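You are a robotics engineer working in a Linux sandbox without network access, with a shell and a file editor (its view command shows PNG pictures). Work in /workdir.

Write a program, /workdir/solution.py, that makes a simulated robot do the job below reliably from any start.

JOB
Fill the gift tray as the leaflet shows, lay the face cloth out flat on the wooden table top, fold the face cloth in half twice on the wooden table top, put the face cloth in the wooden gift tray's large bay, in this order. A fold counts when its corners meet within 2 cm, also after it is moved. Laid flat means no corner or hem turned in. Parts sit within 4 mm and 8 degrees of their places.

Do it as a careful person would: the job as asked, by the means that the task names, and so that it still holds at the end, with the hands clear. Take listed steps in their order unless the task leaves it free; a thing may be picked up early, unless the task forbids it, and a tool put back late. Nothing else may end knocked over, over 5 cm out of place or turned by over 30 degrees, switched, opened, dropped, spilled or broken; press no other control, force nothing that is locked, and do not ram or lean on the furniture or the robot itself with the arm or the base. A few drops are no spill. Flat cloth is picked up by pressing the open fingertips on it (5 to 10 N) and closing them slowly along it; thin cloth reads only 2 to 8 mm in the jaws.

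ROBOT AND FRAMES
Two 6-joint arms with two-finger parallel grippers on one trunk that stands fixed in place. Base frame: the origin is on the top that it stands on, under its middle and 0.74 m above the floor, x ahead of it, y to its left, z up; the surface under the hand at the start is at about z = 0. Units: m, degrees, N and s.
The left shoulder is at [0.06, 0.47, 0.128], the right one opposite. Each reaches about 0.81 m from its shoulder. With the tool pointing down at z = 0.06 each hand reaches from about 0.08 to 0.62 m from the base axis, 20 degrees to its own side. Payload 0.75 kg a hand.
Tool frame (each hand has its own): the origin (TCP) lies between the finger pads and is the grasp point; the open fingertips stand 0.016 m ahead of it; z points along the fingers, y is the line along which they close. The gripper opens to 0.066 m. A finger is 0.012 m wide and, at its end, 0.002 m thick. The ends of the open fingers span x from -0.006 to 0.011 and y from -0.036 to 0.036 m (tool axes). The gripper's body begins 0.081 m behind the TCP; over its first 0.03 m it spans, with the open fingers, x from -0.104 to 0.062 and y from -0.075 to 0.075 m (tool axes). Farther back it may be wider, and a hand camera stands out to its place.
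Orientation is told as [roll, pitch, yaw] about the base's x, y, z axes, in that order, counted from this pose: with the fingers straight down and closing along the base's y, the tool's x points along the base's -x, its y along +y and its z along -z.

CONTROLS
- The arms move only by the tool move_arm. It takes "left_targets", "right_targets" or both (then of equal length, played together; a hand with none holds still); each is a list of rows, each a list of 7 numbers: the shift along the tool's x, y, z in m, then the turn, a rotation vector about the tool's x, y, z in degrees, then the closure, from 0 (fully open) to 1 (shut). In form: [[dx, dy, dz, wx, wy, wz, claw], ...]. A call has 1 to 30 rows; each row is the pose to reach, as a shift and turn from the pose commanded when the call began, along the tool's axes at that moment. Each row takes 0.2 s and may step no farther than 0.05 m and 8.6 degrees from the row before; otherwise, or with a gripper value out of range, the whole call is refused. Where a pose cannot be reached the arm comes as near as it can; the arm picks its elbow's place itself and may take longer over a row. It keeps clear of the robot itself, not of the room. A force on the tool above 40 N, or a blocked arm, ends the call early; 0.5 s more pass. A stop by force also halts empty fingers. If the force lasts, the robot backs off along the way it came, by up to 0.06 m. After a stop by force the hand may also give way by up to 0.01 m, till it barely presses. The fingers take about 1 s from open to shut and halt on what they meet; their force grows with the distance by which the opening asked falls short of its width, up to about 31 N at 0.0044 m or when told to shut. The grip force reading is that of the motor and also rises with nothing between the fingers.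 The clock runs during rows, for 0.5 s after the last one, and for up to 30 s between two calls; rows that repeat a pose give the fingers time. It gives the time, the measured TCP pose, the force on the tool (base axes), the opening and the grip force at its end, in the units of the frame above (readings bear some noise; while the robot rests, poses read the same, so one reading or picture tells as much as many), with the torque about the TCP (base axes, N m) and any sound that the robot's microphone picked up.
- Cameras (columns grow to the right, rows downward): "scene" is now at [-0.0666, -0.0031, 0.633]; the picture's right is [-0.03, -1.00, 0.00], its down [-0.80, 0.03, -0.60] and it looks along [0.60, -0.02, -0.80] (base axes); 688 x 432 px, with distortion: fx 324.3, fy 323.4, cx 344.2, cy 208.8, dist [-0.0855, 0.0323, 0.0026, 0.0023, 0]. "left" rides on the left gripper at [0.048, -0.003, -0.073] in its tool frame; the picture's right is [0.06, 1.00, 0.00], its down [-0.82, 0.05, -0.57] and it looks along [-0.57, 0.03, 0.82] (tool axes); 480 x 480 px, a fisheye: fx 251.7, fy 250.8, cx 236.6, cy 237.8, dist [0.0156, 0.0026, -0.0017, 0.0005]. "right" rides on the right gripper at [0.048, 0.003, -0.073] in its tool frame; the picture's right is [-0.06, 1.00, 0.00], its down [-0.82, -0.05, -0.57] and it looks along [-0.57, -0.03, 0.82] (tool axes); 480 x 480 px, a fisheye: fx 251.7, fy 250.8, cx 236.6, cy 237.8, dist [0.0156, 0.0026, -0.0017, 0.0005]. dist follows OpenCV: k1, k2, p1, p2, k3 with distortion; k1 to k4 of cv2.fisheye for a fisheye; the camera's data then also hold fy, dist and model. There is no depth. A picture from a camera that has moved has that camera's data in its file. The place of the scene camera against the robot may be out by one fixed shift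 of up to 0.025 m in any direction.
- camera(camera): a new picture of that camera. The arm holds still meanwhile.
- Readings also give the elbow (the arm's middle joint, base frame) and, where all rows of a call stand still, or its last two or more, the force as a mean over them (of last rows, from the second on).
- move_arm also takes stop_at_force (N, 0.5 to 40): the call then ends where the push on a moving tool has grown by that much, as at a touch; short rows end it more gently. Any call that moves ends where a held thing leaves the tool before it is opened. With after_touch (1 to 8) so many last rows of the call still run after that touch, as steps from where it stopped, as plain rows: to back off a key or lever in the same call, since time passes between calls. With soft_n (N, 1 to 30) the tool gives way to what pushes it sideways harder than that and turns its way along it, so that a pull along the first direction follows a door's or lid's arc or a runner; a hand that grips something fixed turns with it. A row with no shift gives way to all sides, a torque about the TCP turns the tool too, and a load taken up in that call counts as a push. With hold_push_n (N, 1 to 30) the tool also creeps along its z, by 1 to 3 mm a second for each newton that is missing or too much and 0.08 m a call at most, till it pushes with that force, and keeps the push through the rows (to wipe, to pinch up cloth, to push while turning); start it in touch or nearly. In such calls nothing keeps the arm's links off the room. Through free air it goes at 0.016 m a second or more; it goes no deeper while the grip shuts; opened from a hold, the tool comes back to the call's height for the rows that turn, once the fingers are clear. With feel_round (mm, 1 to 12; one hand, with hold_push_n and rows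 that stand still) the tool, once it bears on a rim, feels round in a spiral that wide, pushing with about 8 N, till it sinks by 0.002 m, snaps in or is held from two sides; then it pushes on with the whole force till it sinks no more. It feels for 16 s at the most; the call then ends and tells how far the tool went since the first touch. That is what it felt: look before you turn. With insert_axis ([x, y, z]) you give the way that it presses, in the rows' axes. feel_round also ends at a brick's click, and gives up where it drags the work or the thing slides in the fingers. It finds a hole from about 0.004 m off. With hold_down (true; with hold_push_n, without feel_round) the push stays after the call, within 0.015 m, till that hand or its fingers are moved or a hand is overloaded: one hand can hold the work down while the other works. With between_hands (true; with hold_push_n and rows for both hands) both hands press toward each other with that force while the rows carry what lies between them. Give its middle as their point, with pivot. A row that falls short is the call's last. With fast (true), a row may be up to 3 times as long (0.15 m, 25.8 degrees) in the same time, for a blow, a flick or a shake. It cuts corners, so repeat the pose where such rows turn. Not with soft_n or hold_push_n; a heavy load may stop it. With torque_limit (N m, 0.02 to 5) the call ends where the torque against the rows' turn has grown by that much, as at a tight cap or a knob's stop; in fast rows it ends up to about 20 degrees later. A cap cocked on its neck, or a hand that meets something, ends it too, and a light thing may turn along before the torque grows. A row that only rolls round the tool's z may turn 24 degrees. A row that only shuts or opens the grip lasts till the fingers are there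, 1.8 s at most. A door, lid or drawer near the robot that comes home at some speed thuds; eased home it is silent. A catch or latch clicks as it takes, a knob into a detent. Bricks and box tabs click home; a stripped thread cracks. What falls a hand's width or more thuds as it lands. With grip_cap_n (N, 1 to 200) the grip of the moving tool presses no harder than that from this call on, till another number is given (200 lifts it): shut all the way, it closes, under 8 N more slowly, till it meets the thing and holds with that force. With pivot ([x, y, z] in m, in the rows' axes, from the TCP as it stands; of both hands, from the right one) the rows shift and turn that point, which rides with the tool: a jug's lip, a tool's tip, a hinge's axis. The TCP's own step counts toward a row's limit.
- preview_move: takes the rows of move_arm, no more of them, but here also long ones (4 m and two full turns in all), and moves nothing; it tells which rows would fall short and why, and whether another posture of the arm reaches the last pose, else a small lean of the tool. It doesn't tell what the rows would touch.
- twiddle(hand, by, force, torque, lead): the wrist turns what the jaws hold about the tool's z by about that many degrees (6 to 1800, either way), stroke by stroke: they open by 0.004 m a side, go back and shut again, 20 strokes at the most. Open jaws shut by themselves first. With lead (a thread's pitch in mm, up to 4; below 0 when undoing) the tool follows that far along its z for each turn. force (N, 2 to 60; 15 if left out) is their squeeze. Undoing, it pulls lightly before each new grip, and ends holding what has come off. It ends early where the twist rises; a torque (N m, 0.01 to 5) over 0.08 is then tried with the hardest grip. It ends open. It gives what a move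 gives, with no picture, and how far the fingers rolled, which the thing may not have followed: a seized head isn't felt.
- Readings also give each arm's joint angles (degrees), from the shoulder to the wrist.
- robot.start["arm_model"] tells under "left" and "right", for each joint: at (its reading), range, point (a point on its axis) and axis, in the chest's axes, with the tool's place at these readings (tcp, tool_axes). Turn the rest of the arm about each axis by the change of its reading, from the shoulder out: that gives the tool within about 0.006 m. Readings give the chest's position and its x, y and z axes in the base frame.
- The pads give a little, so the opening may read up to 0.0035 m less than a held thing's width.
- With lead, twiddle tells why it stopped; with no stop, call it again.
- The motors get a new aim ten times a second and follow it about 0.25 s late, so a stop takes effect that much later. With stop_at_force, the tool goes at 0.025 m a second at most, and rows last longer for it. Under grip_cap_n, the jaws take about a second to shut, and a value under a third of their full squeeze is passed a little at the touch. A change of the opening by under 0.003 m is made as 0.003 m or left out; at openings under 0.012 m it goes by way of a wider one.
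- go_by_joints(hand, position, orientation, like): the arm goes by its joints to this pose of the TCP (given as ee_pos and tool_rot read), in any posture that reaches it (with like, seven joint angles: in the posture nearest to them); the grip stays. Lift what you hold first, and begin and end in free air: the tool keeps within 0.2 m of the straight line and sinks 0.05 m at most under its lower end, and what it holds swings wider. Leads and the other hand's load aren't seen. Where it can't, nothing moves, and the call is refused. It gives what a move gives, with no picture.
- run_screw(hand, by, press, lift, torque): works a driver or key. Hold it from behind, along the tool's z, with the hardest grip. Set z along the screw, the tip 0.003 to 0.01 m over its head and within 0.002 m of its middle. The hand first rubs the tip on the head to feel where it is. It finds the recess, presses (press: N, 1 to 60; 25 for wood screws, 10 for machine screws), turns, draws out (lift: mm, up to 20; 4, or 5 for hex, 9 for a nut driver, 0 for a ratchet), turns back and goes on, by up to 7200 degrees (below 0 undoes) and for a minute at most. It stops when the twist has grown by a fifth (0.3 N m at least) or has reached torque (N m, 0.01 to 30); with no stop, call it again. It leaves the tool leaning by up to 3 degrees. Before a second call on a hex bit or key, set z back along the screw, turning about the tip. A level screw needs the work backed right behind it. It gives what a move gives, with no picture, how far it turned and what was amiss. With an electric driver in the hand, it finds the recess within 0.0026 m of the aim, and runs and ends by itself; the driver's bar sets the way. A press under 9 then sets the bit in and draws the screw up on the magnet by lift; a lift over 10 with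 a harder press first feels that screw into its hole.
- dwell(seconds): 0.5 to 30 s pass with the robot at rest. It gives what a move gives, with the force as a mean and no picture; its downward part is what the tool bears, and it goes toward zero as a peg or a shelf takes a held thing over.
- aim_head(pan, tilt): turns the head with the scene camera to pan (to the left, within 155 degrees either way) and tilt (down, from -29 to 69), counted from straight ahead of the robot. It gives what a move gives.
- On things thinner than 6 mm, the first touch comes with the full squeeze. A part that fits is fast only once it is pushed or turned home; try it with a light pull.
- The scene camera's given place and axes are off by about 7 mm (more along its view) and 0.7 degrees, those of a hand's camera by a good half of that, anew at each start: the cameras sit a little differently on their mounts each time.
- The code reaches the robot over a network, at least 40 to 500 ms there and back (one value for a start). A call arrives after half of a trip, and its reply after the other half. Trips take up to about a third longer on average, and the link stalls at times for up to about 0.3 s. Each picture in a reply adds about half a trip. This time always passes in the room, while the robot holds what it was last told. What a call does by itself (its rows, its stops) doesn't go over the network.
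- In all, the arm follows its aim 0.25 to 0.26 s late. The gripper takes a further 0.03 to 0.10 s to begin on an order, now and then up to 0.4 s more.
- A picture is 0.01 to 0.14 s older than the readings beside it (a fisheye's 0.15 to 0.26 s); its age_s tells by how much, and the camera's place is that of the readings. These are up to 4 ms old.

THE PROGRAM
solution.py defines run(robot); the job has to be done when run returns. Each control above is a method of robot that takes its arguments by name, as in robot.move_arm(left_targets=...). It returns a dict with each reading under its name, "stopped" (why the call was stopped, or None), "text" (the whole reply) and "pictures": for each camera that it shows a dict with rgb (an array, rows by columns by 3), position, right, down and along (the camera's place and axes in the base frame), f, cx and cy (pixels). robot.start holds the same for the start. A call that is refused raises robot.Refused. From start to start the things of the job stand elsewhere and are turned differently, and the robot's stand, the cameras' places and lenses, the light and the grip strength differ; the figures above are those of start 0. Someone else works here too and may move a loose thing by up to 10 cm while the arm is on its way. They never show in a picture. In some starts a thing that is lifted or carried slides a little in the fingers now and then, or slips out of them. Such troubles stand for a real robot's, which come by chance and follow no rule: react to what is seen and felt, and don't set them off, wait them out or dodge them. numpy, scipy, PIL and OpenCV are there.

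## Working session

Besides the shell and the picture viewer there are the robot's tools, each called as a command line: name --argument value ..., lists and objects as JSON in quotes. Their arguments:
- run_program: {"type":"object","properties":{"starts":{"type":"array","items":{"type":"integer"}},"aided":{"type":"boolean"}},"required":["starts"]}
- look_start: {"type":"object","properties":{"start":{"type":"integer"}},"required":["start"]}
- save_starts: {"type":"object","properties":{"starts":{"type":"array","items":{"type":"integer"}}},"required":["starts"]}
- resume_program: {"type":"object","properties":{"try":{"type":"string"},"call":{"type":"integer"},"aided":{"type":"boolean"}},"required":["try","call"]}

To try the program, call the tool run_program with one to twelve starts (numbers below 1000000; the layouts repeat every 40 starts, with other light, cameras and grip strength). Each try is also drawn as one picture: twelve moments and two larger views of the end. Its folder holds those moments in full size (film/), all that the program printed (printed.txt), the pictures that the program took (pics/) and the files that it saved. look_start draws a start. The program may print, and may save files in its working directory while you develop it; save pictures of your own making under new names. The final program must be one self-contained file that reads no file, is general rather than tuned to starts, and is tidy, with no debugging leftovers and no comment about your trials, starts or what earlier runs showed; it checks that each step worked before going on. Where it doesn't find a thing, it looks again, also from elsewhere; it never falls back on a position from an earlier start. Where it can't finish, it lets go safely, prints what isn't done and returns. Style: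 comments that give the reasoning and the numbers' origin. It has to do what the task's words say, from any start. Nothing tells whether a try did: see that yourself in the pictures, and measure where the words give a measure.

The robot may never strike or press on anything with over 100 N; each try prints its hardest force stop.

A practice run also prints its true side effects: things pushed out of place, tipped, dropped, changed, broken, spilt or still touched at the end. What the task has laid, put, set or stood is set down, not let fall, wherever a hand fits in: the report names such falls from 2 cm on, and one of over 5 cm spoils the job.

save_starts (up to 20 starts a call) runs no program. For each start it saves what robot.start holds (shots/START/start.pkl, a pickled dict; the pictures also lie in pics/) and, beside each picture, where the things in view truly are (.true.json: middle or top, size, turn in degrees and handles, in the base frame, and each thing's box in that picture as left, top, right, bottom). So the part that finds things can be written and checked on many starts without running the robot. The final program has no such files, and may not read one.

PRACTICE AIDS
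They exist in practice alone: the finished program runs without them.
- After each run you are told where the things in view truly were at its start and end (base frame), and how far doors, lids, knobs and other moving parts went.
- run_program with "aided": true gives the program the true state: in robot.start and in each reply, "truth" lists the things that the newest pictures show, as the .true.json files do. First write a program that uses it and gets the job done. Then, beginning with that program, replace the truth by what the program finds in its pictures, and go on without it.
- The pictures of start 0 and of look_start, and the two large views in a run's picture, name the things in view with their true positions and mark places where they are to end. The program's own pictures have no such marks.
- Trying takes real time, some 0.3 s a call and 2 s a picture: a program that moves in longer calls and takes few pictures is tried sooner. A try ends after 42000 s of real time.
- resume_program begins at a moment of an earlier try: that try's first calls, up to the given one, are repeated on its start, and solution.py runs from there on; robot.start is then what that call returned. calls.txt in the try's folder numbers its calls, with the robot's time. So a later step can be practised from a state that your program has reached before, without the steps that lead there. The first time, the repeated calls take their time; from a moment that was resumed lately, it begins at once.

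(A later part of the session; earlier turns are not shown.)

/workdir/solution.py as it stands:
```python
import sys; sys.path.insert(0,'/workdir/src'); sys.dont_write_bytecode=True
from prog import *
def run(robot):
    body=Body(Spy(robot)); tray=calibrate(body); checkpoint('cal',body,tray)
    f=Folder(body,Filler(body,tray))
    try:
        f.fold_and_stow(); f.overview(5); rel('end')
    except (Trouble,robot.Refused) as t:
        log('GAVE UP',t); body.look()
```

```bash
cd /workdir && cat src/a_geom.py src/d_arm.py && cat build.py
```

```text
import cv2
import numpy as np
from scipy.optimize import least_squares
from scipy.spatial.transform import Rotation

# ----------------------------------------------------------------------------
# Geometry.  Poses are 4 x 4 matrices in the base frame; angles are degrees.
# ----------------------------------------------------------------------------
FINGERS_DOWN = np.diag([-1.0, 1.0, -1.0])     # tool axes at roll = pitch = yaw = 0
UP = np.array([0.0, 0.0, 1.0])


def vec(*values):
    return np.array(values, float)


def unit(v):
    v = np.asarray(v, float)
    return v / np.maximum(np.linalg.norm(v, axis=-1, keepdims=True), 1e-12)


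def at(xy, z):
    return vec(xy[0], xy[1], z)


def heading(v):
    return float(np.degrees(np.arctan2(v[1], v[0])))


def toward(angle):
    return vec(np.cos(np.radians(angle)), np.sin(np.radians(angle)))


def wrap(angle, period=360.0):
    return (angle + period / 2) % period - period / 2


def turn(rotvec):
    return Rotation.from_rotvec(rotvec, degrees=True).as_matrix()


def rotvec_of(R):
    return Rotation.from_matrix(R).as_rotvec(degrees=True)


def pose(p, R=None):
    T = np.eye(4)
    T[:3, 3] = p
    if R is not None:
        T[:3, :3] = R
    return T


def flat_pose(xy, z, yaw):
    return pose(at(xy, z), turn(UP * yaw))


def yaw_of(T):
    return heading(T[:2, 0])


def tilt_of(T):
    return float(np.degrees(np.arccos(np.clip(T[2, 2], -1, 1))))


def apply(T, points):
    return points @ T[:3, :3].T + T[:3, 3]


def nudged(T, d):
    """T shifted by d[:3] and turned about its own origin by d[3:], both in base axes."""
    return pose(T[:3, 3] + d[:3], turn(d[3:6]) @ T[:3, :3])


def offset(T, T0):
    """The d for which nudged(T0, d) is T."""
    return np.r_[T[:3, 3] - T0[:3, 3], rotvec_of(T[:3, :3] @ T0[:3, :3].T)]


def tool_axes(rpy):
    return Rotation.from_euler('xyz', rpy, degrees=True).as_matrix() @ FINGERS_DOWN


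def down(yaw, lean=0.0, lean_heading=0.0):
    """Tool axes with the fingers down, their tips swung by `lean` toward a heading."""
    return turn(lean * at(toward(lean_heading - 90), 0)) @ tool_axes([0, 0, yaw])


# ----------------------------------------------------------------------------
# Pictures
# ----------------------------------------------------------------------------
def tints(rgb):
    """Redness and blueness (logs of the ratios to green, blind to shade) and the light."""
    rgb = rgb + 4
    return np.log(rgb[..., 0] / rgb[..., 1]), np.log(rgb[..., 2] / rgb[..., 1]), rgb.max(-1)


class View:
    """One picture with its lens and the pose of its camera."""

    def __init__(self, picture):
        self.rgb = np.asarray(picture['rgb'], np.float32)
        axes = np.column_stack([picture['right'], picture['down'], picture['along']])
        self.told = pose(picture['position'], Rotation.from_matrix(axes).as_matrix())
        self.T = self.told.copy()
        self.focal = vec(picture['f'], picture.get('fy', picture['f']))
        self.centre = vec(picture['cx'], picture['cy'])
        self.K = np.array([[self.focal[0], 0, self.centre[0]],
                           [0, self.focal[1], self.centre[1]], [0, 0, 1]])
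        self.fisheye = 'fish' in str(picture.get('model'))
        self.dist = vec(*picture.get('dist', [0] * 5))

    def project(self, points, T=None):
        """Pixels of base-frame points (far outside the picture if behind the lens)."""
        T = self.T if T is None else T
        c = (points - T[:3, 3]) @ T[:3, :3]
        xy, z = c[..., :2], c[..., 2:]
        if self.fisheye:
            r = np.maximum(np.linalg.norm(xy, axis=-1, keepdims=True), 1e-9)
            a = np.minimum(np.arctan2(r, z), 1.5)
            m = xy / r * a * np.polyval([*self.dist[3::-1], 1], a * a)
        else:
            k1, k2, p1, p2, k3 = self.dist
            xy = np.clip(xy / np.maximum(z, 1e-6), -1.6, 1.6)
            x, y = xy[..., :1], xy[..., 1:]
            r2 = x * x + y * y
            m = xy * np.polyval([k3, k2, k1, 1], r2) + np.concatenate(
                [2 * p1 * x * y + p2 * (r2 + 2 * x * x), p1 * (r2 + 2 * y * y) + 2 * p2 * x * y], -1)
        return m * self.focal + self.centre

    def rays(self, pixels):
        """Unit directions of pixels in the base frame."""
        pixels = np.asarray(pixels, float).reshape(-1, 1, 2)
        undistort = cv2.fisheye.undistortPoints if self.fisheye else cv2.undistortPoints
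        m = undistort(pixels, self.K, self.dist)[:, 0] if len(pixels) else pixels[:, 0]
        return unit(np.column_stack([m, np.ones(len(m))])) @ self.T[:3, :3].T

    def on_level(self, pixels, z):
        """Where the pixels' rays meet the level plane at height z."""
        d, c = self.rays(pixels), self.T[:3, 3]
        return c + d * ((z - c[2]) / np.minimum(d[:, 2:], -1e-3))

    def shows(self, pixels, margin=4):
        h, w = self.rgb.shape[:2]
        u, v = pixels[..., 0], pixels[..., 1]
        inside = (u > margin) & (v > margin) & (u < w - 1 - margin) & (v < h - 1 - margin)
        if self.fisheye:        # the lens's image circle ends 1.07 rad off its axis
            inside &= np.linalg.norm((pixels - self.centre) / self.focal, axis=-1) < 1.05
        return inside

    def sample(self, pixels, image=None):
        image = self.rgb if image is None else image
        pixels = pixels.astype(np.float32)
        return cv2.remap(image, pixels[..., 0], pixels[..., 1], cv2.INTER_LINEAR,
                         borderMode=cv2.BORDER_REPLICATE)

    def mask(self, test):
        return test(*tints(cv2.GaussianBlur(self.rgb, (0, 0), 0.8))).astype(np.uint8)
from c_things import *
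# ----------------------------------------------------------------------------
# The arms.  All planning is done in true poses; an Arm turns them into commands,
# allowing for its joints' zero errors, their sag and their friction.
# ----------------------------------------------------------------------------
UPPER_ARM, FOREARM, HAND = vec(0.06, 0, 0.30), 0.30, 0.20       # links, from robot.start["arm_model"]
JOINT_LOW, JOINT_HIGH = vec(-170, -100, 12, -170, -100, -170), vec(170, 68, 172, 170, 122, 170)
WRIST_TO_TOOL = vec([0, 0, 1], [0, 1, 0], [-1, 0, 0])
FRICTION = vec(0.15, 0.5, 0.35, 0.25, 0.25, 0.2)    # degrees that each joint trails its aim, rather less than more
FULL_OPENING = 0.066
FINGERTIP = vec(0.003, 0, 0.016)                    # middle of the fingers' ends, tool frame


class Trouble(Exception):
    """A step can't go on as planned."""


def claw_for(opening):
    return float(np.clip(1 - opening / FULL_OPENING, 0, 1))


def lost_hold(stopped):
    return bool(stopped) and 'left the' in stopped


def forward(shoulder, q):
    R = turn([0, 0, q[0]]) @ turn([0, q[1], 0])
    p = shoulder + R @ UPPER_ARM
    R = R @ turn([0, q[2] - 90, 0])
    p = p + FOREARM * R[:, 0]
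    R = R @ Rotation.from_euler('XYX', q[3:], degrees=True).as_matrix()
    return pose(p + HAND * R[:, 0], R @ WRIST_TO_TOOL)


def inverse(shoulder, T):
    """Joint angles (elbow up) for a tool pose; beyond reach the arm comes out stretched."""
    w = T[:3, 3] - HAND * T[:3, 2] - shoulder
    upper, d = np.linalg.norm(UPPER_ARM), np.linalg.norm(w)
    rise = np.degrees(np.arcsin(w[2] / d))
    a, b = (np.degrees(np.arccos(np.clip((u * u + d * d - v * v) / (2 * u * d), -1, 1)))
            for u, v in ((upper, FOREARM), (FOREARM, upper)))
    q0, q1 = heading(w), heading(UPPER_ARM[::2]) - rise - a
    q2 = 90 - q1 + b - rise
    M = (turn([0, 0, q0]) @ turn([0, q1 + q2 - 90, 0])).T @ T[:3, :3] @ WRIST_TO_TOOL.T
    wrist = np.arctan2(M[1, 0], -M[2, 0]), np.arccos(np.clip(M[0, 0], -1, 1)), np.arctan2(M[0, 1], M[0, 2])
    return np.r_[q0, q1, q2, np.degrees(wrist)]


class Arm:
    def __init__(self, side, start):
        self.side = side
        self.shoulder = vec(0.06, 0.47 if side == 'left' else -0.47, 0.128)
        self.zero_errors, self.shift = np.zeros(6), np.zeros(3)     # found by calibrate()
        self.sag = np.zeros(6)                                      # learnt from every free move
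        self.update(start)
        self.command, self.claw = self.read, claw_for(self.width)
        self.aim = self.pose
        self.told_mount = np.linalg.inv(self.read) @ View(start['pictures'][side]).told
        self.mount = self.told_mount

    def update(self, reply):
        self.read = pose(reply[self.side + '_ee_pos'], tool_axes(reply[self.side + '_tool_rot']))
        self.width, self.angles = reply[self.side + '_grip_width'], reply[self.side + '_joint angles']

    def true(self, read):
        return pose(self.shift) @ forward(self.shoulder, inverse(self.shoulder, read) + self.zero_errors)

    @property
    def pose(self):
        return self.true(self.read)

    def joints(self, T):
        """What the joints read when the tool is truly at T."""
        return inverse(self.shoulder, pose(-self.shift) @ T) - self.zero_errors

    def reaches(self, T):
        """An elbow opened to the limit above leaves room for sag; the stretched arm reads 11.3."""
        q = self.joints(T)
        return bool(np.all((q > JOINT_LOW) & (q < JOINT_HIGH)) and q[2] > 24)

    def way(self, T0, T):
        """The shift and turn from T0 to T; the long way round if the wrist's stop bars the short one."""
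        d = offset(T, T0)
        if abs((self.joints(T) - self.joints(T0))[5] - d[3:] @ T0[:3, 2]) > 180:
            d[3:] -= 360 * unit(d[3:])
        return d

    def commands(self, poses):
        """Commands that lead each joint by its friction, in the direction that it has to go."""
        q = inverse(self.shoulder, self.read)
        lead = np.clip(inverse(self.shoulder, self.command) - q - self.sag, -FRICTION, FRICTION)
        out = []
        for T in poses:
            if not self.reaches(T) and self.reaches(self.aim):      # it may start out at full stretch
                raise Trouble('the %s hand cannot reach %s' % (self.side, T[:3, 3].round(2)))
            q, before = self.joints(T), q
            lead = np.clip(lead + 4 * (q - before), -FRICTION, FRICTION)
            out.append(forward(self.shoulder, q + self.sag + lead))
        return out

    def learn_sag(self):
        """What a joint at rest in free air trails by beyond its friction is sag."""
        trail = inverse(self.shoulder, self.command) - inverse(self.shoulder, self.read)
        self.sag = np.clip(np.clip(self.sag, trail - FRICTION, trail + FRICTION), -3, 3)

    def fingers(self, tool=None):
        """The fingers as part of a scene: first their tips, then the rest."""
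        tool = self.pose if tool is None else tool
        return [(finger_model(self.width, *span), tool) for span in ((-0.025, 0.016), (-0.06, -0.025))]


class Body:
    """The robot: both arms, their moves and the cameras."""

    def __init__(self, robot):
        self.robot = robot
        self.left, self.right = self.arms = Arm('left', robot.start), Arm('right', robot.start)
        self.scene_pose = None
        self.at_rest = True

    def hear(self, reply):
        for arm in self.arms:
            arm.update(reply)
            if lost_hold(reply.get('stopped')):     # this ends both arms' commands where the tools are
                arm.command, arm.aim = arm.read, arm.pose
        return reply

    def move(self, goals, step=0.04, rows=1, touching=False, **options):
        """Runs the arms through their waypoints together.  Gives why the move was stopped, or None.

        goals: {arm: [(pose or None, opening or None), ...]}, None keeping what is.
        """
        paths = {arm: [(arm.aim, arm.claw)] for arm in goals}
        for waypoints in zip(*goals.values()):
            legs = []
            for (arm, path), (T, opening) in zip(paths.items(), waypoints):
                T0, claw0 = path[-1]
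                legs.append((path, T0, claw0, np.zeros(6) if T is None else arm.way(T0, T),
                             0 if opening is None else claw_for(opening) - claw0))
            # Rows may be 0.05 m and 8.6 degrees; the margin is for the friction lead.
            n = int(np.ceil(max([rows] + [max(np.linalg.norm(d[:3]) / step, np.linalg.norm(d[3:]) / 6.5) - 1e-6
                                          for _, _, _, d, _ in legs])))
            for path, T0, claw0, d, closing in legs:
                path += [(nudged(T0, d * k / n), claw0 + closing * k / n) for k in range(1, n + 1)]
        plans = {arm: list(zip(arm.commands([T for T, _ in path[1:]]), path[1:])) for arm, path in paths.items()}
        for first in range(0, len(next(iter(plans.values()))), 30):
            stopped = self.play({arm: plan[first:first + 30] for arm, plan in plans.items()}, options)
            if stopped:
                return stopped
        if not touching:
            for arm in goals:
                arm.learn_sag()
        return None

    def play(self, plans, options):
        """One call of move_arm.  Rows count from the commanded pose, so that is kept track of."""
        targets = {}
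        for arm, plan in plans.items():
            steps = [(np.linalg.inv(arm.command) @ command, claw) for command, (_, claw) in plan]
            targets[arm.side + '_targets'] = [
                np.r_[D[:3, 3], rotvec_of(D[:3, :3]), np.clip(claw, 0, 1)].tolist() for D, claw in steps]
        stopped = self.hear(self.robot.move_arm(**targets, **options))['stopped']
        self.at_rest = False
        for arm, plan in plans.items():
            arm.claw = plan[-1][1][1]
            if not stopped:
                arm.command, (arm.aim, _) = plan[-1]
            elif not lost_hold(stopped):
                # Other stops leave the command on its way, level with where the tool has got to.
                way = [arm.command] + [command for command, _ in plan]
                way = [nudged(a, offset(b, a) * u) for a, b in zip(way, way[1:]) for u in np.linspace(0, 1, 5)]
                arm.command = min(way, key=lambda T: np.linalg.norm(T[:3, 3] - arm.read[:3, 3]))
                arm.aim = arm.pose
            log('   %s %s aim %s err %s w %.4f %s' % (arm.side[0], len(plan), mm(arm.aim[:3, 3]), mmdeg(offset(arm.pose, plan[-1][1][0])), arm.width, (stopped or '')[:150]))  #dbg
        return stopped

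    def go(self, arm, *poses, opening=None, **options):
        return self.move({arm: [(T, opening) for T in poses]}, **options)

    def settle(self, arms, within=0.001, tries=8):
        """Repeats the aims till friction has let the tools get there."""
        for _ in range(tries):
            gaps = {arm: offset(arm.pose, arm.aim) for arm in arms}
            off = [arm for arm, d in gaps.items() if np.linalg.norm(d[:3]) > within or np.linalg.norm(d[3:]) > 0.8]
            if any(np.linalg.norm(gaps[arm][:3]) > 0.02 for arm in off):
                raise Trouble('an arm is held up')      # pushing on would only press harder
            if not off or self.move({arm: [(None, None)] for arm in off}):
                return

    def grip(self, arms, opening, rows=1, **options):
        """Moves the fingers alone, so that a tool in touch keeps its push."""
        targets = {}
        for arm in arms:
            claws = np.linspace(arm.claw, arm.claw if opening is None else claw_for(opening), rows + 1)[1:]
            arm.claw = claws[-1]
            targets[arm.side + '_targets'] = [[0] * 6 + [float(claw)] for claw in claws]
        stopped = self.hear(self.robot.move_arm(**targets, **options))['stopped']
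        self.at_rest = False
        return stopped

    def rejoin(self, arm, T):
        """A short free move by joints.  Unlike rows it names its end outright, so it settles the
        commanded pose, which stops and pressing leave uncertain by a centimetre.  False if refused."""
        [command] = arm.commands([T])
        angles = Rotation.from_matrix(command[:3, :3] @ FINGERS_DOWN).as_euler('xyz', degrees=True)
        try:
            stopped = self.hear(self.robot.go_by_joints(hand=arm.side, position=command[:3, 3].tolist(),
                                                        orientation=angles.tolist(), like=arm.angles))['stopped']
        except self.robot.Refused:      # as when the hands are close together
            return False
        self.at_rest = False
        arm.command, arm.aim = (arm.read, arm.pose) if stopped else (command, T)
        log('   %s rejoin aim %s err %s w %.4f %s' % (arm.side[0], mm(T[:3, 3]), mmdeg(offset(arm.pose, T)), arm.width, (stopped or '')[:150]))  #dbg
        return True

    def lift(self, arms, height):
        """Takes the hands up out of a touch, which has shifted their commands by an unknown height."""
        arms = [arm for arm in arms if not self.rejoin(arm, pose(UP * height) @ arm.pose)]
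        if arms and not self.move({arm: [(pose(UP * (height + 0.01)) @ arm.pose, None)] for arm in arms}, touching=True):
            for arm in arms:
                shift = pose(UP * (arm.pose - arm.aim)[2, 3])
                arm.command, arm.aim = shift @ arm.command, shift @ arm.aim

    def look(self, arm=None):
        """A balanced picture, from a hand or else the head, with its camera's true pose."""
        if not self.at_rest and arm:        # a hand's picture is up to 0.26 s old
            self.hear(self.robot.dwell(seconds=0.5))
            self.at_rest = True
        name = arm.side if arm else 'scene'
        view = View(self.robot.camera(camera=name)['pictures'][name])
        if arm:
            view.read = view.told @ np.linalg.inv(arm.told_mount)
            view.tool = arm.true(view.read)
            view.T = view.tool @ arm.mount
        elif self.scene_pose is not None:
            view.T = self.scene_pose
        return balance(view)
"""python3 build.py dev [main.py] | final : joins src/[a-z]_*.py into solution.py"""
import sys,glob,re
mode=sys.argv[1]; out=[]
files=sorted(glob.glob('/workdir/src/[a-z]_*.py'))
for f in files:
    lines=[l for l in open(f).read().split('\n') if not re.match(r'from [a-z]_\w+ import \*',l)]
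    if mode=='final': lines=[l for l in lines if not l.rstrip().endswith('#dbg')]
    out.append('\n'.join(lines).strip('\n'))
if mode=='dev':
    out.append(open('/workdir/src/dbgtools.py').read())
    open('/workdir/src/prog.py','w').write('\n\n\n'.join(out)+'\n')
    main=open(sys.argv[2]).read() if len(sys.argv)>2 else 'import prog\ndef run(robot):\n    prog.run(Spy(robot))\n'
    open('/workdir/solution.py','w').write("import sys; sys.path.insert(0,'/workdir/src'); sys.dont_write_bytecode=True\nfrom prog import *\n"+main)
else: open('/workdir/solution.py','w').write('\n\n\n'.join(out)+'\n')
```

```bash
cd /workdir && cat src/e_cal.py src/f_parts.py
```

```text
from d_arm import *
# ----------------------------------------------------------------------------
# Calibration.  Fingers and cameras lie millimetres and degrees from where they
# are read, but the pockets leave little more than 1 mm a side.  The tray, whose
# shape is known, serves as the target for all three cameras.
# ----------------------------------------------------------------------------
HEAD = dict(pan=8, tilt=55)     # shows the tray and the whole free table at once
REST = {'left': pose((0.31, 0.60, 0.24), down(0)), 'right': pose((0.33, -0.52, 0.26), down(0))}


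def park(body, *arms):
    """Takes the hands up and aside, out of the head camera's way."""
    goals = {}
    for arm in [arm for arm in arms if arm.aim is not REST[arm.side]]:
        up = arm.aim.copy()
        up[2, 3] = max(up[2, 3], 0.14)
        goals[arm] = [(up if arm.reaches(up) else None, None), (REST[arm.side], None)]
    if goals and body.move(goals):
        raise Trouble('an arm is held up')
    for arm in goals:
        body.rejoin(arm, REST[arm.side])


def find_tray(view, rest=()):
    """The tray's pose by the view's camera pose; that may be well off, so the tray may come out tilted."""
    T, share = search(view, TRAY, (0.004, 0.03), range(0, 360, 10), list(rest), tilt=4, rise=0.015)
    return T if share > 0.4 else None


def levelled(T):
    return flat_pose(T[:2, 3], 0, yaw_of(T))


def find_mount(arm, view):
    """Where the camera sits on its hand, from where it sees the fingertips."""
    fingers = arm.fingers(view.tool)

    def mount(x):
        return pose(x) @ arm.told_mount

    x, [(share, _)] = fit([view], lambda x: [(view.tool @ mount(x), fingers)], [0.005] * 3, (30, 20, 12, 6, 3, 2))
    log('mount', arm.side, mm(x), '%.2f' % share); keep(view, fingers, 'mount')  #dbg
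    if share > 0.6:
        arm.mount = mount(x)
    view.T = view.tool @ arm.mount
    return share > 0.6


def solve_errors(body, tray, head, shots):
    """Fits the tray's pose, the head camera's and the arms' errors to the head's view and the hands' shots.

    Gives the tray's pose, or None if the pictures don't agree, as when it was moved between them.
    """
    mounts = {arm: arm.mount for arm in body.arms}
    views = [head] + [view for _, view in shots]
    fingers = [arm.fingers(np.eye(4)) for arm, _ in shots]
    # Tray: shift, turn.  Head: shift, turn.  Each arm: joint zeros, a shift, the camera's turn
    # about the fingertips and its remaining shift.
    spread = np.r_[0.03, 0.03, 2, [0.015] * 3, [0.7] * 3,
                   np.tile([1, 0.5, 0.5, 2.5, 2, 2] + [0.003] * 3 + [0.4] * 3 + [0.0004] * 3, 2)]

    def arrange(x):
        placed = (TRAY, nudged(tray, np.r_[x[:2], 0, 0, 0, x[2]]))
        for arm, e in zip(body.arms, x[9:].reshape(2, -1)):
            arm.zero_errors, arm.shift = e[:6], e[6:9]
            arm.mount = nudged(pose(FINGERTIP), np.r_[e[12:], e[9:12]]) @ pose(-FINGERTIP) @ mounts[arm]
        tools = [arm.true(view.read) for arm, view in shots]
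        return [(nudged(head.told, x[3:9]), [placed])] + [
            (tool @ arm.mount, [placed] + [(model, tool) for model, _ in own])
            for tool, (arm, _), own in zip(tools, shots, fingers)]

    # First bring the pink insert to where each picture shows it (to 3 pixels), then fit the edges.
    seen = [view.project(apply(match(view, TRAY, [tray], [], 45)[0], TRAY.pivot)) for view in views]

    def coarse(z):
        gaps = [view.project(apply(scene[0][1], TRAY.pivot), camera) - pixel
                for view, (camera, scene), pixel in zip(views, arrange(z * spread), seen)]
        return np.r_[np.ravel(gaps) / 3, z]

    start = least_squares(coarse, np.zeros(len(spread)), loss='soft_l1', max_nfev=15).x * spread
    x, met = fit(views, arrange, spread, (10, 6, 4, 2, 2), start)
    for i, (view, (_, scene)) in enumerate(zip(views, arrange(x))): keep(view, scene, 'cal%d' % i)  #dbg
    agreed = min(share for share, _ in met) > 0.45
    body.scene_pose, [(_, tray)] = arrange(x * agreed)[0]
    for arm in body.arms:
        arm.aim = arm.pose
        log('cal', arm.side, arm.zero_errors.round(1), mm(arm.shift), mmdeg(offset(arm.mount, arm.told_mount)))  #dbg
    log('met', ' '.join('%.2f/%d' % m for m in met), 'tray', mm(tray[:2, 3]), '%.1f' % yaw_of(tray), 'head', mmdeg(x[3:9]))  #dbg
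    return tray if agreed else None


def calibrate(body):
    """Finds the true poses of hands and cameras.  Gives the tray's pose."""
    left, right = body.arms
    park(body, left, right)
    for pan in (HEAD['pan'], HEAD['pan'], 35, -25):
        body.robot.aim_head(pan=pan, tilt=HEAD['tilt'])
        body.scene_pose = None
        tray = find_tray(body.look())
        if tray is None:
            continue
        tray = levelled(tray)
        x, y = apply(tray, TRAY.pivot / 2)[:2]
        # Views from several sides tell the joints' errors apart; the last ones are from where the cloth is folded.
        stations = {left: [((x - 0.02, y, 0.20), down(0)), ((x, y + 0.06, 0.17), down(-70)),
                           ((x - 0.03, y - 0.03, 0.15), down(0, 15)), ((x, y - 0.12, 0.17), down(60)),
                           ((0.26, 0.10, 0.16), down(70))],
                    right: [((0.36, -0.08, 0.24), down(95, 15, 95)), ((0.27, 0.04, 0.19), down(85, 10, 85)),
                            ((0.18, -0.04, 0.25), down(70, 10, 70))]}
        shots, mounted = [], set()
        for arm in body.arms:
            for T in [pose(p, R) for p, R in stations[arm] if arm.reaches(pose(p, R))]:
                body.go(arm, T, opening=FULL_OPENING)
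                shots.append((arm, body.look(arm)))
                if arm not in mounted and find_mount(*shots[-1]):
                    mounted.add(arm)
            park(body, arm)
        body.robot.aim_head(**HEAD)
        tray = solve_errors(body, tray, body.look(), shots) if len(mounted) == 2 else None
        if tray is not None:
            return tray
    raise Trouble('the gift tray was not found')
from e_cal import *
# ----------------------------------------------------------------------------
# Filling the tray, in the leaflet's order: the dish into the oblong pocket, the
# soap onto the dish, the tin into the round pocket, all with their tops up.
# ----------------------------------------------------------------------------
LEAN = 15           # the hand leans back from the leaflet, which stands right behind the parts
GRIP_DEPTH = 0.012  # fingertips below a part's top: they stay clear of the rim that it goes into
GRIP_FORCE = 14     # some twenty times a part's weight, and gentle on the soap
CARRY_HEIGHT = 0.055    # of a part's foot: just over the tray's walls and the other parts


class Part:
    def __init__(self, name, model, width, height, areas, spot, seat, rim):
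        self.name, self.model, self.width, self.height = name, model, width, height
        self.areas = areas                          # of its colour patch, m2
        self.spot, self.seat, self.rim = spot, seat, rim    # its place in the tray; heights of floor and rim there
        self.round = model is TIN
        self.pose = None                            # where it was seen last


class Filler:
    def __init__(self, body, tray):
        self.body, self.arm, self.tray = body, body.left, tray
        self.dish, self.soap, self.tin = self.parts = [
            Part('soap dish', DISH, 0.0555, 0.032, (0.001, 0.014), OBLONG_POCKET, FLOOR, INSERT_TOP),
            Part('soap', SOAP, 0.043, 0.026, (0.0004, 0.008), OBLONG_POCKET, FLOOR + SLATS, FLOOR + 0.032),
            Part('tin', TIN, 0.046, 0.034, (0.0003, 0.003), ROUND_POCKET, FLOOR, INSERT_TOP)]

    # ---- seeing ----

    def others(self, part=None):
        return [(TRAY, self.tray)] + [(p.model, p.pose) for p in self.parts if p is not part and p.pose is not None]

    def track_tray(self, view, extra):
        """Brings the tray's pose up to date, as this very camera sees it."""
        rest = self.others()[1:] + extra
        T, share, count = fit_pose(view, TRAY, self.tray, rest, 0.003, 0.4, 1, (6, 4, 2, 2))
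        log('   tray %.2f %d' % (share, count), mmdeg(offset(T, self.tray)))  #dbg
        if share < 0.4 or count < 40:
            return False
        for part in self.parts:
            if self.in_place(part):
                part.pose = T @ np.linalg.inv(self.tray) @ part.pose
        self.tray = T
        return True

    def place_of(self, part, near):
        """The part's pose in its place, turned as little as may be from the pose `near`."""
        base = self.tray @ pose(at(part.spot, part.seat))
        if part is self.soap and self.in_place(self.dish):
            seen = np.linalg.inv(self.tray) @ self.dish.pose
            base = self.tray @ flat_pose(seen[:2, 3], part.seat, yaw_of(seen))
        spin = yaw_of(np.linalg.inv(base) @ near)
        return base @ pose(np.zeros(3), turn(UP * (spin if part.round else 180 * round(spin / 180))))

    def in_place(self, part):
        """Seated, with a margin to the 4 mm and 8 degrees that are allowed."""
        if part.pose is None:
            return False
        d = offset(part.pose, self.place_of(part, part.pose))
        return np.linalg.norm(d[:2]) < 0.0032 and abs(d[2]) < 0.0025 and np.linalg.norm(d[3:]) < 5

    def find(self, view, part, extra=()):
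        T, share = search(view, part.model, part.areas, [0] if part.round else range(0, 180, 15),
                          self.others(part) + list(extra), z=0.006, tilt=6, rise=0.008)
        log('find', part.name, '%.2f' % share, None if T is None else mm(T[:3, 3]))  #dbg
        return T if share > 0.45 and -0.015 < T[2, 3] < 0.055 else None

    def survey(self):
        """Looks for the tray and the parts that are not yet in it, with the head."""
        park(self.body, self.arm)
        view = self.body.look()
        _, share, _ = fit_pose(view, TRAY, self.tray, self.others()[1:], 0.001, 0.1, 0.3, (2,))
        if share < 0.5:
            found = find_tray(view)
            if found is not None:
                moved = levelled(found) @ np.linalg.inv(self.tray)
                for part in [p for p in self.parts if self.in_place(p)]:
                    part.pose = moved @ part.pose
                self.tray = levelled(found)
        for part in [p for p in self.parts if not self.in_place(p)]:
            part.pose = None
            part.pose = self.find(view, part)

    def follow(self, view, part, guess, reach):
        """Fits the part near where it should be.  None if it isn't there."""
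        rest = self.others(part) + self.arm.fingers(view.tool)
        spin = 0.01 if part.round else 4
        best = fit_pose(view, part.model, guess, rest, 0.004, 4, spin)
        if best[1] < 0.6:
            spins = [0] if part.round else [0, -12, 12]
            start = match(view, part.model, [guess @ pose(np.zeros(3), turn(UP * a)) for a in spins], rest, reach)[0]
            best = max(best, fit_pose(view, part.model, start, rest, 0.008, 8, 2 * spin, (14, 10, 6, 4, 2, 2)),
                       key=lambda result: result[1])
        log('   see', part.name, '%.2f %d' % best[1:], mmdeg(offset(best[0], guess)), 'tilt %.1f' % tilt_of(best[0])); keep(view, [(part.model, best[0])] + rest, part.name, (0, 1))  #dbg
        return best[0] if best[1] > 0.45 and best[2] > 20 else None

    # ---- picking ----

    def clearance(self, tool, opening, part):
        """Least gap between the fingers and the things around."""
        points = apply(tool, finger_model(opening, -0.025, 0.016).points)
        return min((apply(np.linalg.inv(T), points) @ s.normals.T - s.levels).max(1).min()
                   for model, T in self.others(part) for s in model.solids[:1])

    def choose_grip(self, part, opening):
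        """The tool's pose in the part's frame: across its width, where the fingers have room."""
        outward = heading(part.pose[:3, 3] - self.arm.shoulder)
        grips = []
        for spin in range(0, 360, 15) if part.round else (90, 270):
            for lean in (LEAN, 25, 5):
                grip = pose(UP * (part.height - GRIP_DEPTH), down(spin, lean, spin)) @ pose(-FINGERTIP)
                tool = part.pose @ grip
                if all(self.arm.reaches(pose(UP * z) @ tool) for z in (0, 0.08)):
                    awkward = (abs(wrap(heading(-tool[:2, 0]) - outward / 2)) + 4 * abs(lean - LEAN)
                               + 0.2 * np.linalg.norm(offset(tool, self.arm.aim)[3:]))
                    grips.append((min(self.clearance(tool, opening, part), 0.006) - 0.00004 * awkward, grip))
        if not grips:
            raise Trouble('the %s is out of reach' % part.name)
        return max(grips, key=lambda g: g[0])[1]

    def travel(self, T, height, **options):
        """Up to `height` (of the TCP), across, and down to T."""
        here = self.arm.aim
        return self.body.go(self.arm, pose(UP * max(0, height - here[2, 3])) @ here,
                            pose(UP * max(0, height - T[2, 3])) @ T, T, **options)

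    def pick(self, part):
        """Takes the part.  Gives its pose in the tool frame, or None if it wasn't there to be taken."""
        body, arm = self.body, self.arm
        opening = min(part.width + 0.012, FULL_OPENING)
        # Look from 6 cm above, then with the fingertips just over its top, till it lies between them.
        rise = 0.065
        for _ in range(6):
            if rise > 0.05:
                grip = self.choose_grip(part, opening)
                self.travel(pose(UP * rise) @ part.pose @ grip, 0.10, opening=opening)
            else:
                body.go(arm, pose(rise * part.pose[:3, 2]) @ part.pose @ grip)
                body.settle([arm])
            view = body.look(arm)
            before, part.pose = part.pose, self.follow(view, part, part.pose, 30)
            if part.pose is None:
                part.pose, rise = self.find(view, part, arm.fingers(view.tool)), 0.065
                if part.pose is None:
                    return None
                continue
            d = offset(part.pose @ grip, before @ grip)
            if rise < 0.05 and np.linalg.norm(d[:3]) < 0.003 and np.linalg.norm(d[3:]) < 5:
                break
            if np.linalg.norm(d[:3]) < 0.02:
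                grip, rise = self.choose_grip(part, opening) if rise > 0.05 else grip, GRIP_DEPTH + 0.012
        else:
            return None
        stopped = body.go(arm, part.pose @ grip, step=0.005, stop_at_force=8)
        if not stopped or np.linalg.norm(offset(arm.pose, part.pose @ grip)[:3]) < 0.004:
            body.grip([arm], 0, grip_cap_n=GRIP_FORCE)
            if self.holds(part):
                held, part.pose = np.linalg.inv(arm.pose) @ part.pose, None
                held[1, 3] -= apply(held, UP * (part.height - GRIP_DEPTH))[1]   # the jaws have centred it
                return held
        self.let_go(part)
        return None

    def holds(self, part):
        return abs(self.arm.width - part.width + 0.001) < 0.004     # the pads give, so it reads a little less

    def let_go(self, part):
        self.body.grip([self.arm], max(part.width + 0.011, self.arm.width))
        self.body.go(self.arm, pose(UP * 0.05) @ self.arm.pose, step=0.012)

    # ---- placing ----

    def see_held(self, part, held):
        """The held part and the tray in one picture, so that the camera's own errors drop out."""
        if not self.holds(part):
            return None
        view = self.body.look(self.arm)
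        T = self.follow(view, part, view.tool @ held, 40)
        if T is not None:
            held = np.linalg.inv(view.tool) @ T
        self.tray_seen = self.track_tray(view, [(part.model, view.tool @ held)] + self.arm.fingers(view.tool))
        return held

    def lower(self, seat):
        """Down to the touch.  The joints' friction scatters the hand by more than the clearance,
        so a part that the rim holds up is stirred about under a light push till it slips in."""
        body, arm = self.body, self.arm
        body.go(arm, seat, step=0.0025, stop_at_force=5, touching=True)
        for angle in (0, 90):
            if arm.pose[2, 3] > seat[2, 3] + 0.0045:
                aside = 0.0035 * at(toward(yaw_of(self.tray) + 90 + angle), 0)
                body.go(arm, *[pose(k * aside + 0.001 * UP) @ seat for k in (1, -1, 0)], step=0.002, touching=True)

    def put(self, part, held):
        """Sets the held part into its place and lets go."""
        body, arm = self.body, self.arm
        # It is turned so that the hand ends up facing ahead, as near as the part's symmetry allows.
        ahead = pose(np.zeros(3), down(0, LEAN)) @ held
        bias = np.zeros(3)

        def tool_at(z):
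            return pose(bias + UP * (z - part.seat)) @ self.place_of(part, ahead) @ np.linalg.inv(held)

        z = over = CARRY_HEIGHT + 0.01 * (part is not self.dish)
        hover = part.rim + 0.003
        self.travel(tool_at(over), tool_at(over)[2, 3], step=0.025)
        for _ in range(16):
            held = self.see_held(part, held)
            if held is None:
                return
            d = offset(arm.pose @ held, self.place_of(part, arm.pose @ held))
            log('put', part.name, mmdeg(d), mm(bias))  #dbg
            if z < hover:
                highest = apply(arm.pose @ held, part.model.solids[0].low)[:, 2].max() - self.tray[2, 3]
                if np.linalg.norm(d[:2]) < 0.005 and highest < part.rim - 0.002:
                    break
                # Caught on the rim, it tips toward the side where there is room.
                tipped = at((arm.pose @ held)[:2, 2] - self.tray[:2, 2], 0)
                bias = np.clip(bias + np.clip(tipped / 0.04, -1, 1) * 0.001, -0.003, 0.003)
            if z == hover and self.tray_seen and np.linalg.norm((d[:3] - bias)[:2]) < 0.0015 and np.linalg.norm(d[3:]) < 2:
                z = part.seat - 0.002       # aimed a little low, to make sure of the touch
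                self.lower(tool_at(z))
            else:
                z = hover if self.tray_seen else over
                body.go(arm, tool_at(z), step=0.012)
                body.settle([arm], 0.001, 5)
        else:
            body.go(arm, pose(-UP * 0.06) @ arm.aim, step=0.004, stop_at_force=5, touching=True)
        part.pose = arm.pose @ held
        self.let_go(part)
        view = body.look(arm)
        self.track_tray(view, arm.fingers(view.tool))
        part.pose = self.follow(view, part, part.pose, 30)

    def fill(self):
        self.survey()
        for part in self.parts:
            for _ in range(6):
                if part.pose is None:
                    self.survey()
                if self.in_place(part):
                    break
                held = None if part.pose is None else self.pick(part)
                if held is not None:
                    self.put(part, held)
                    log('RESULT', part.name, None if part.pose is None else mmdeg(offset(part.pose, self.place_of(part, part.pose))))  #dbg
            if not self.in_place(part):
                raise Trouble('the %s is not in its place' % part.name)
```

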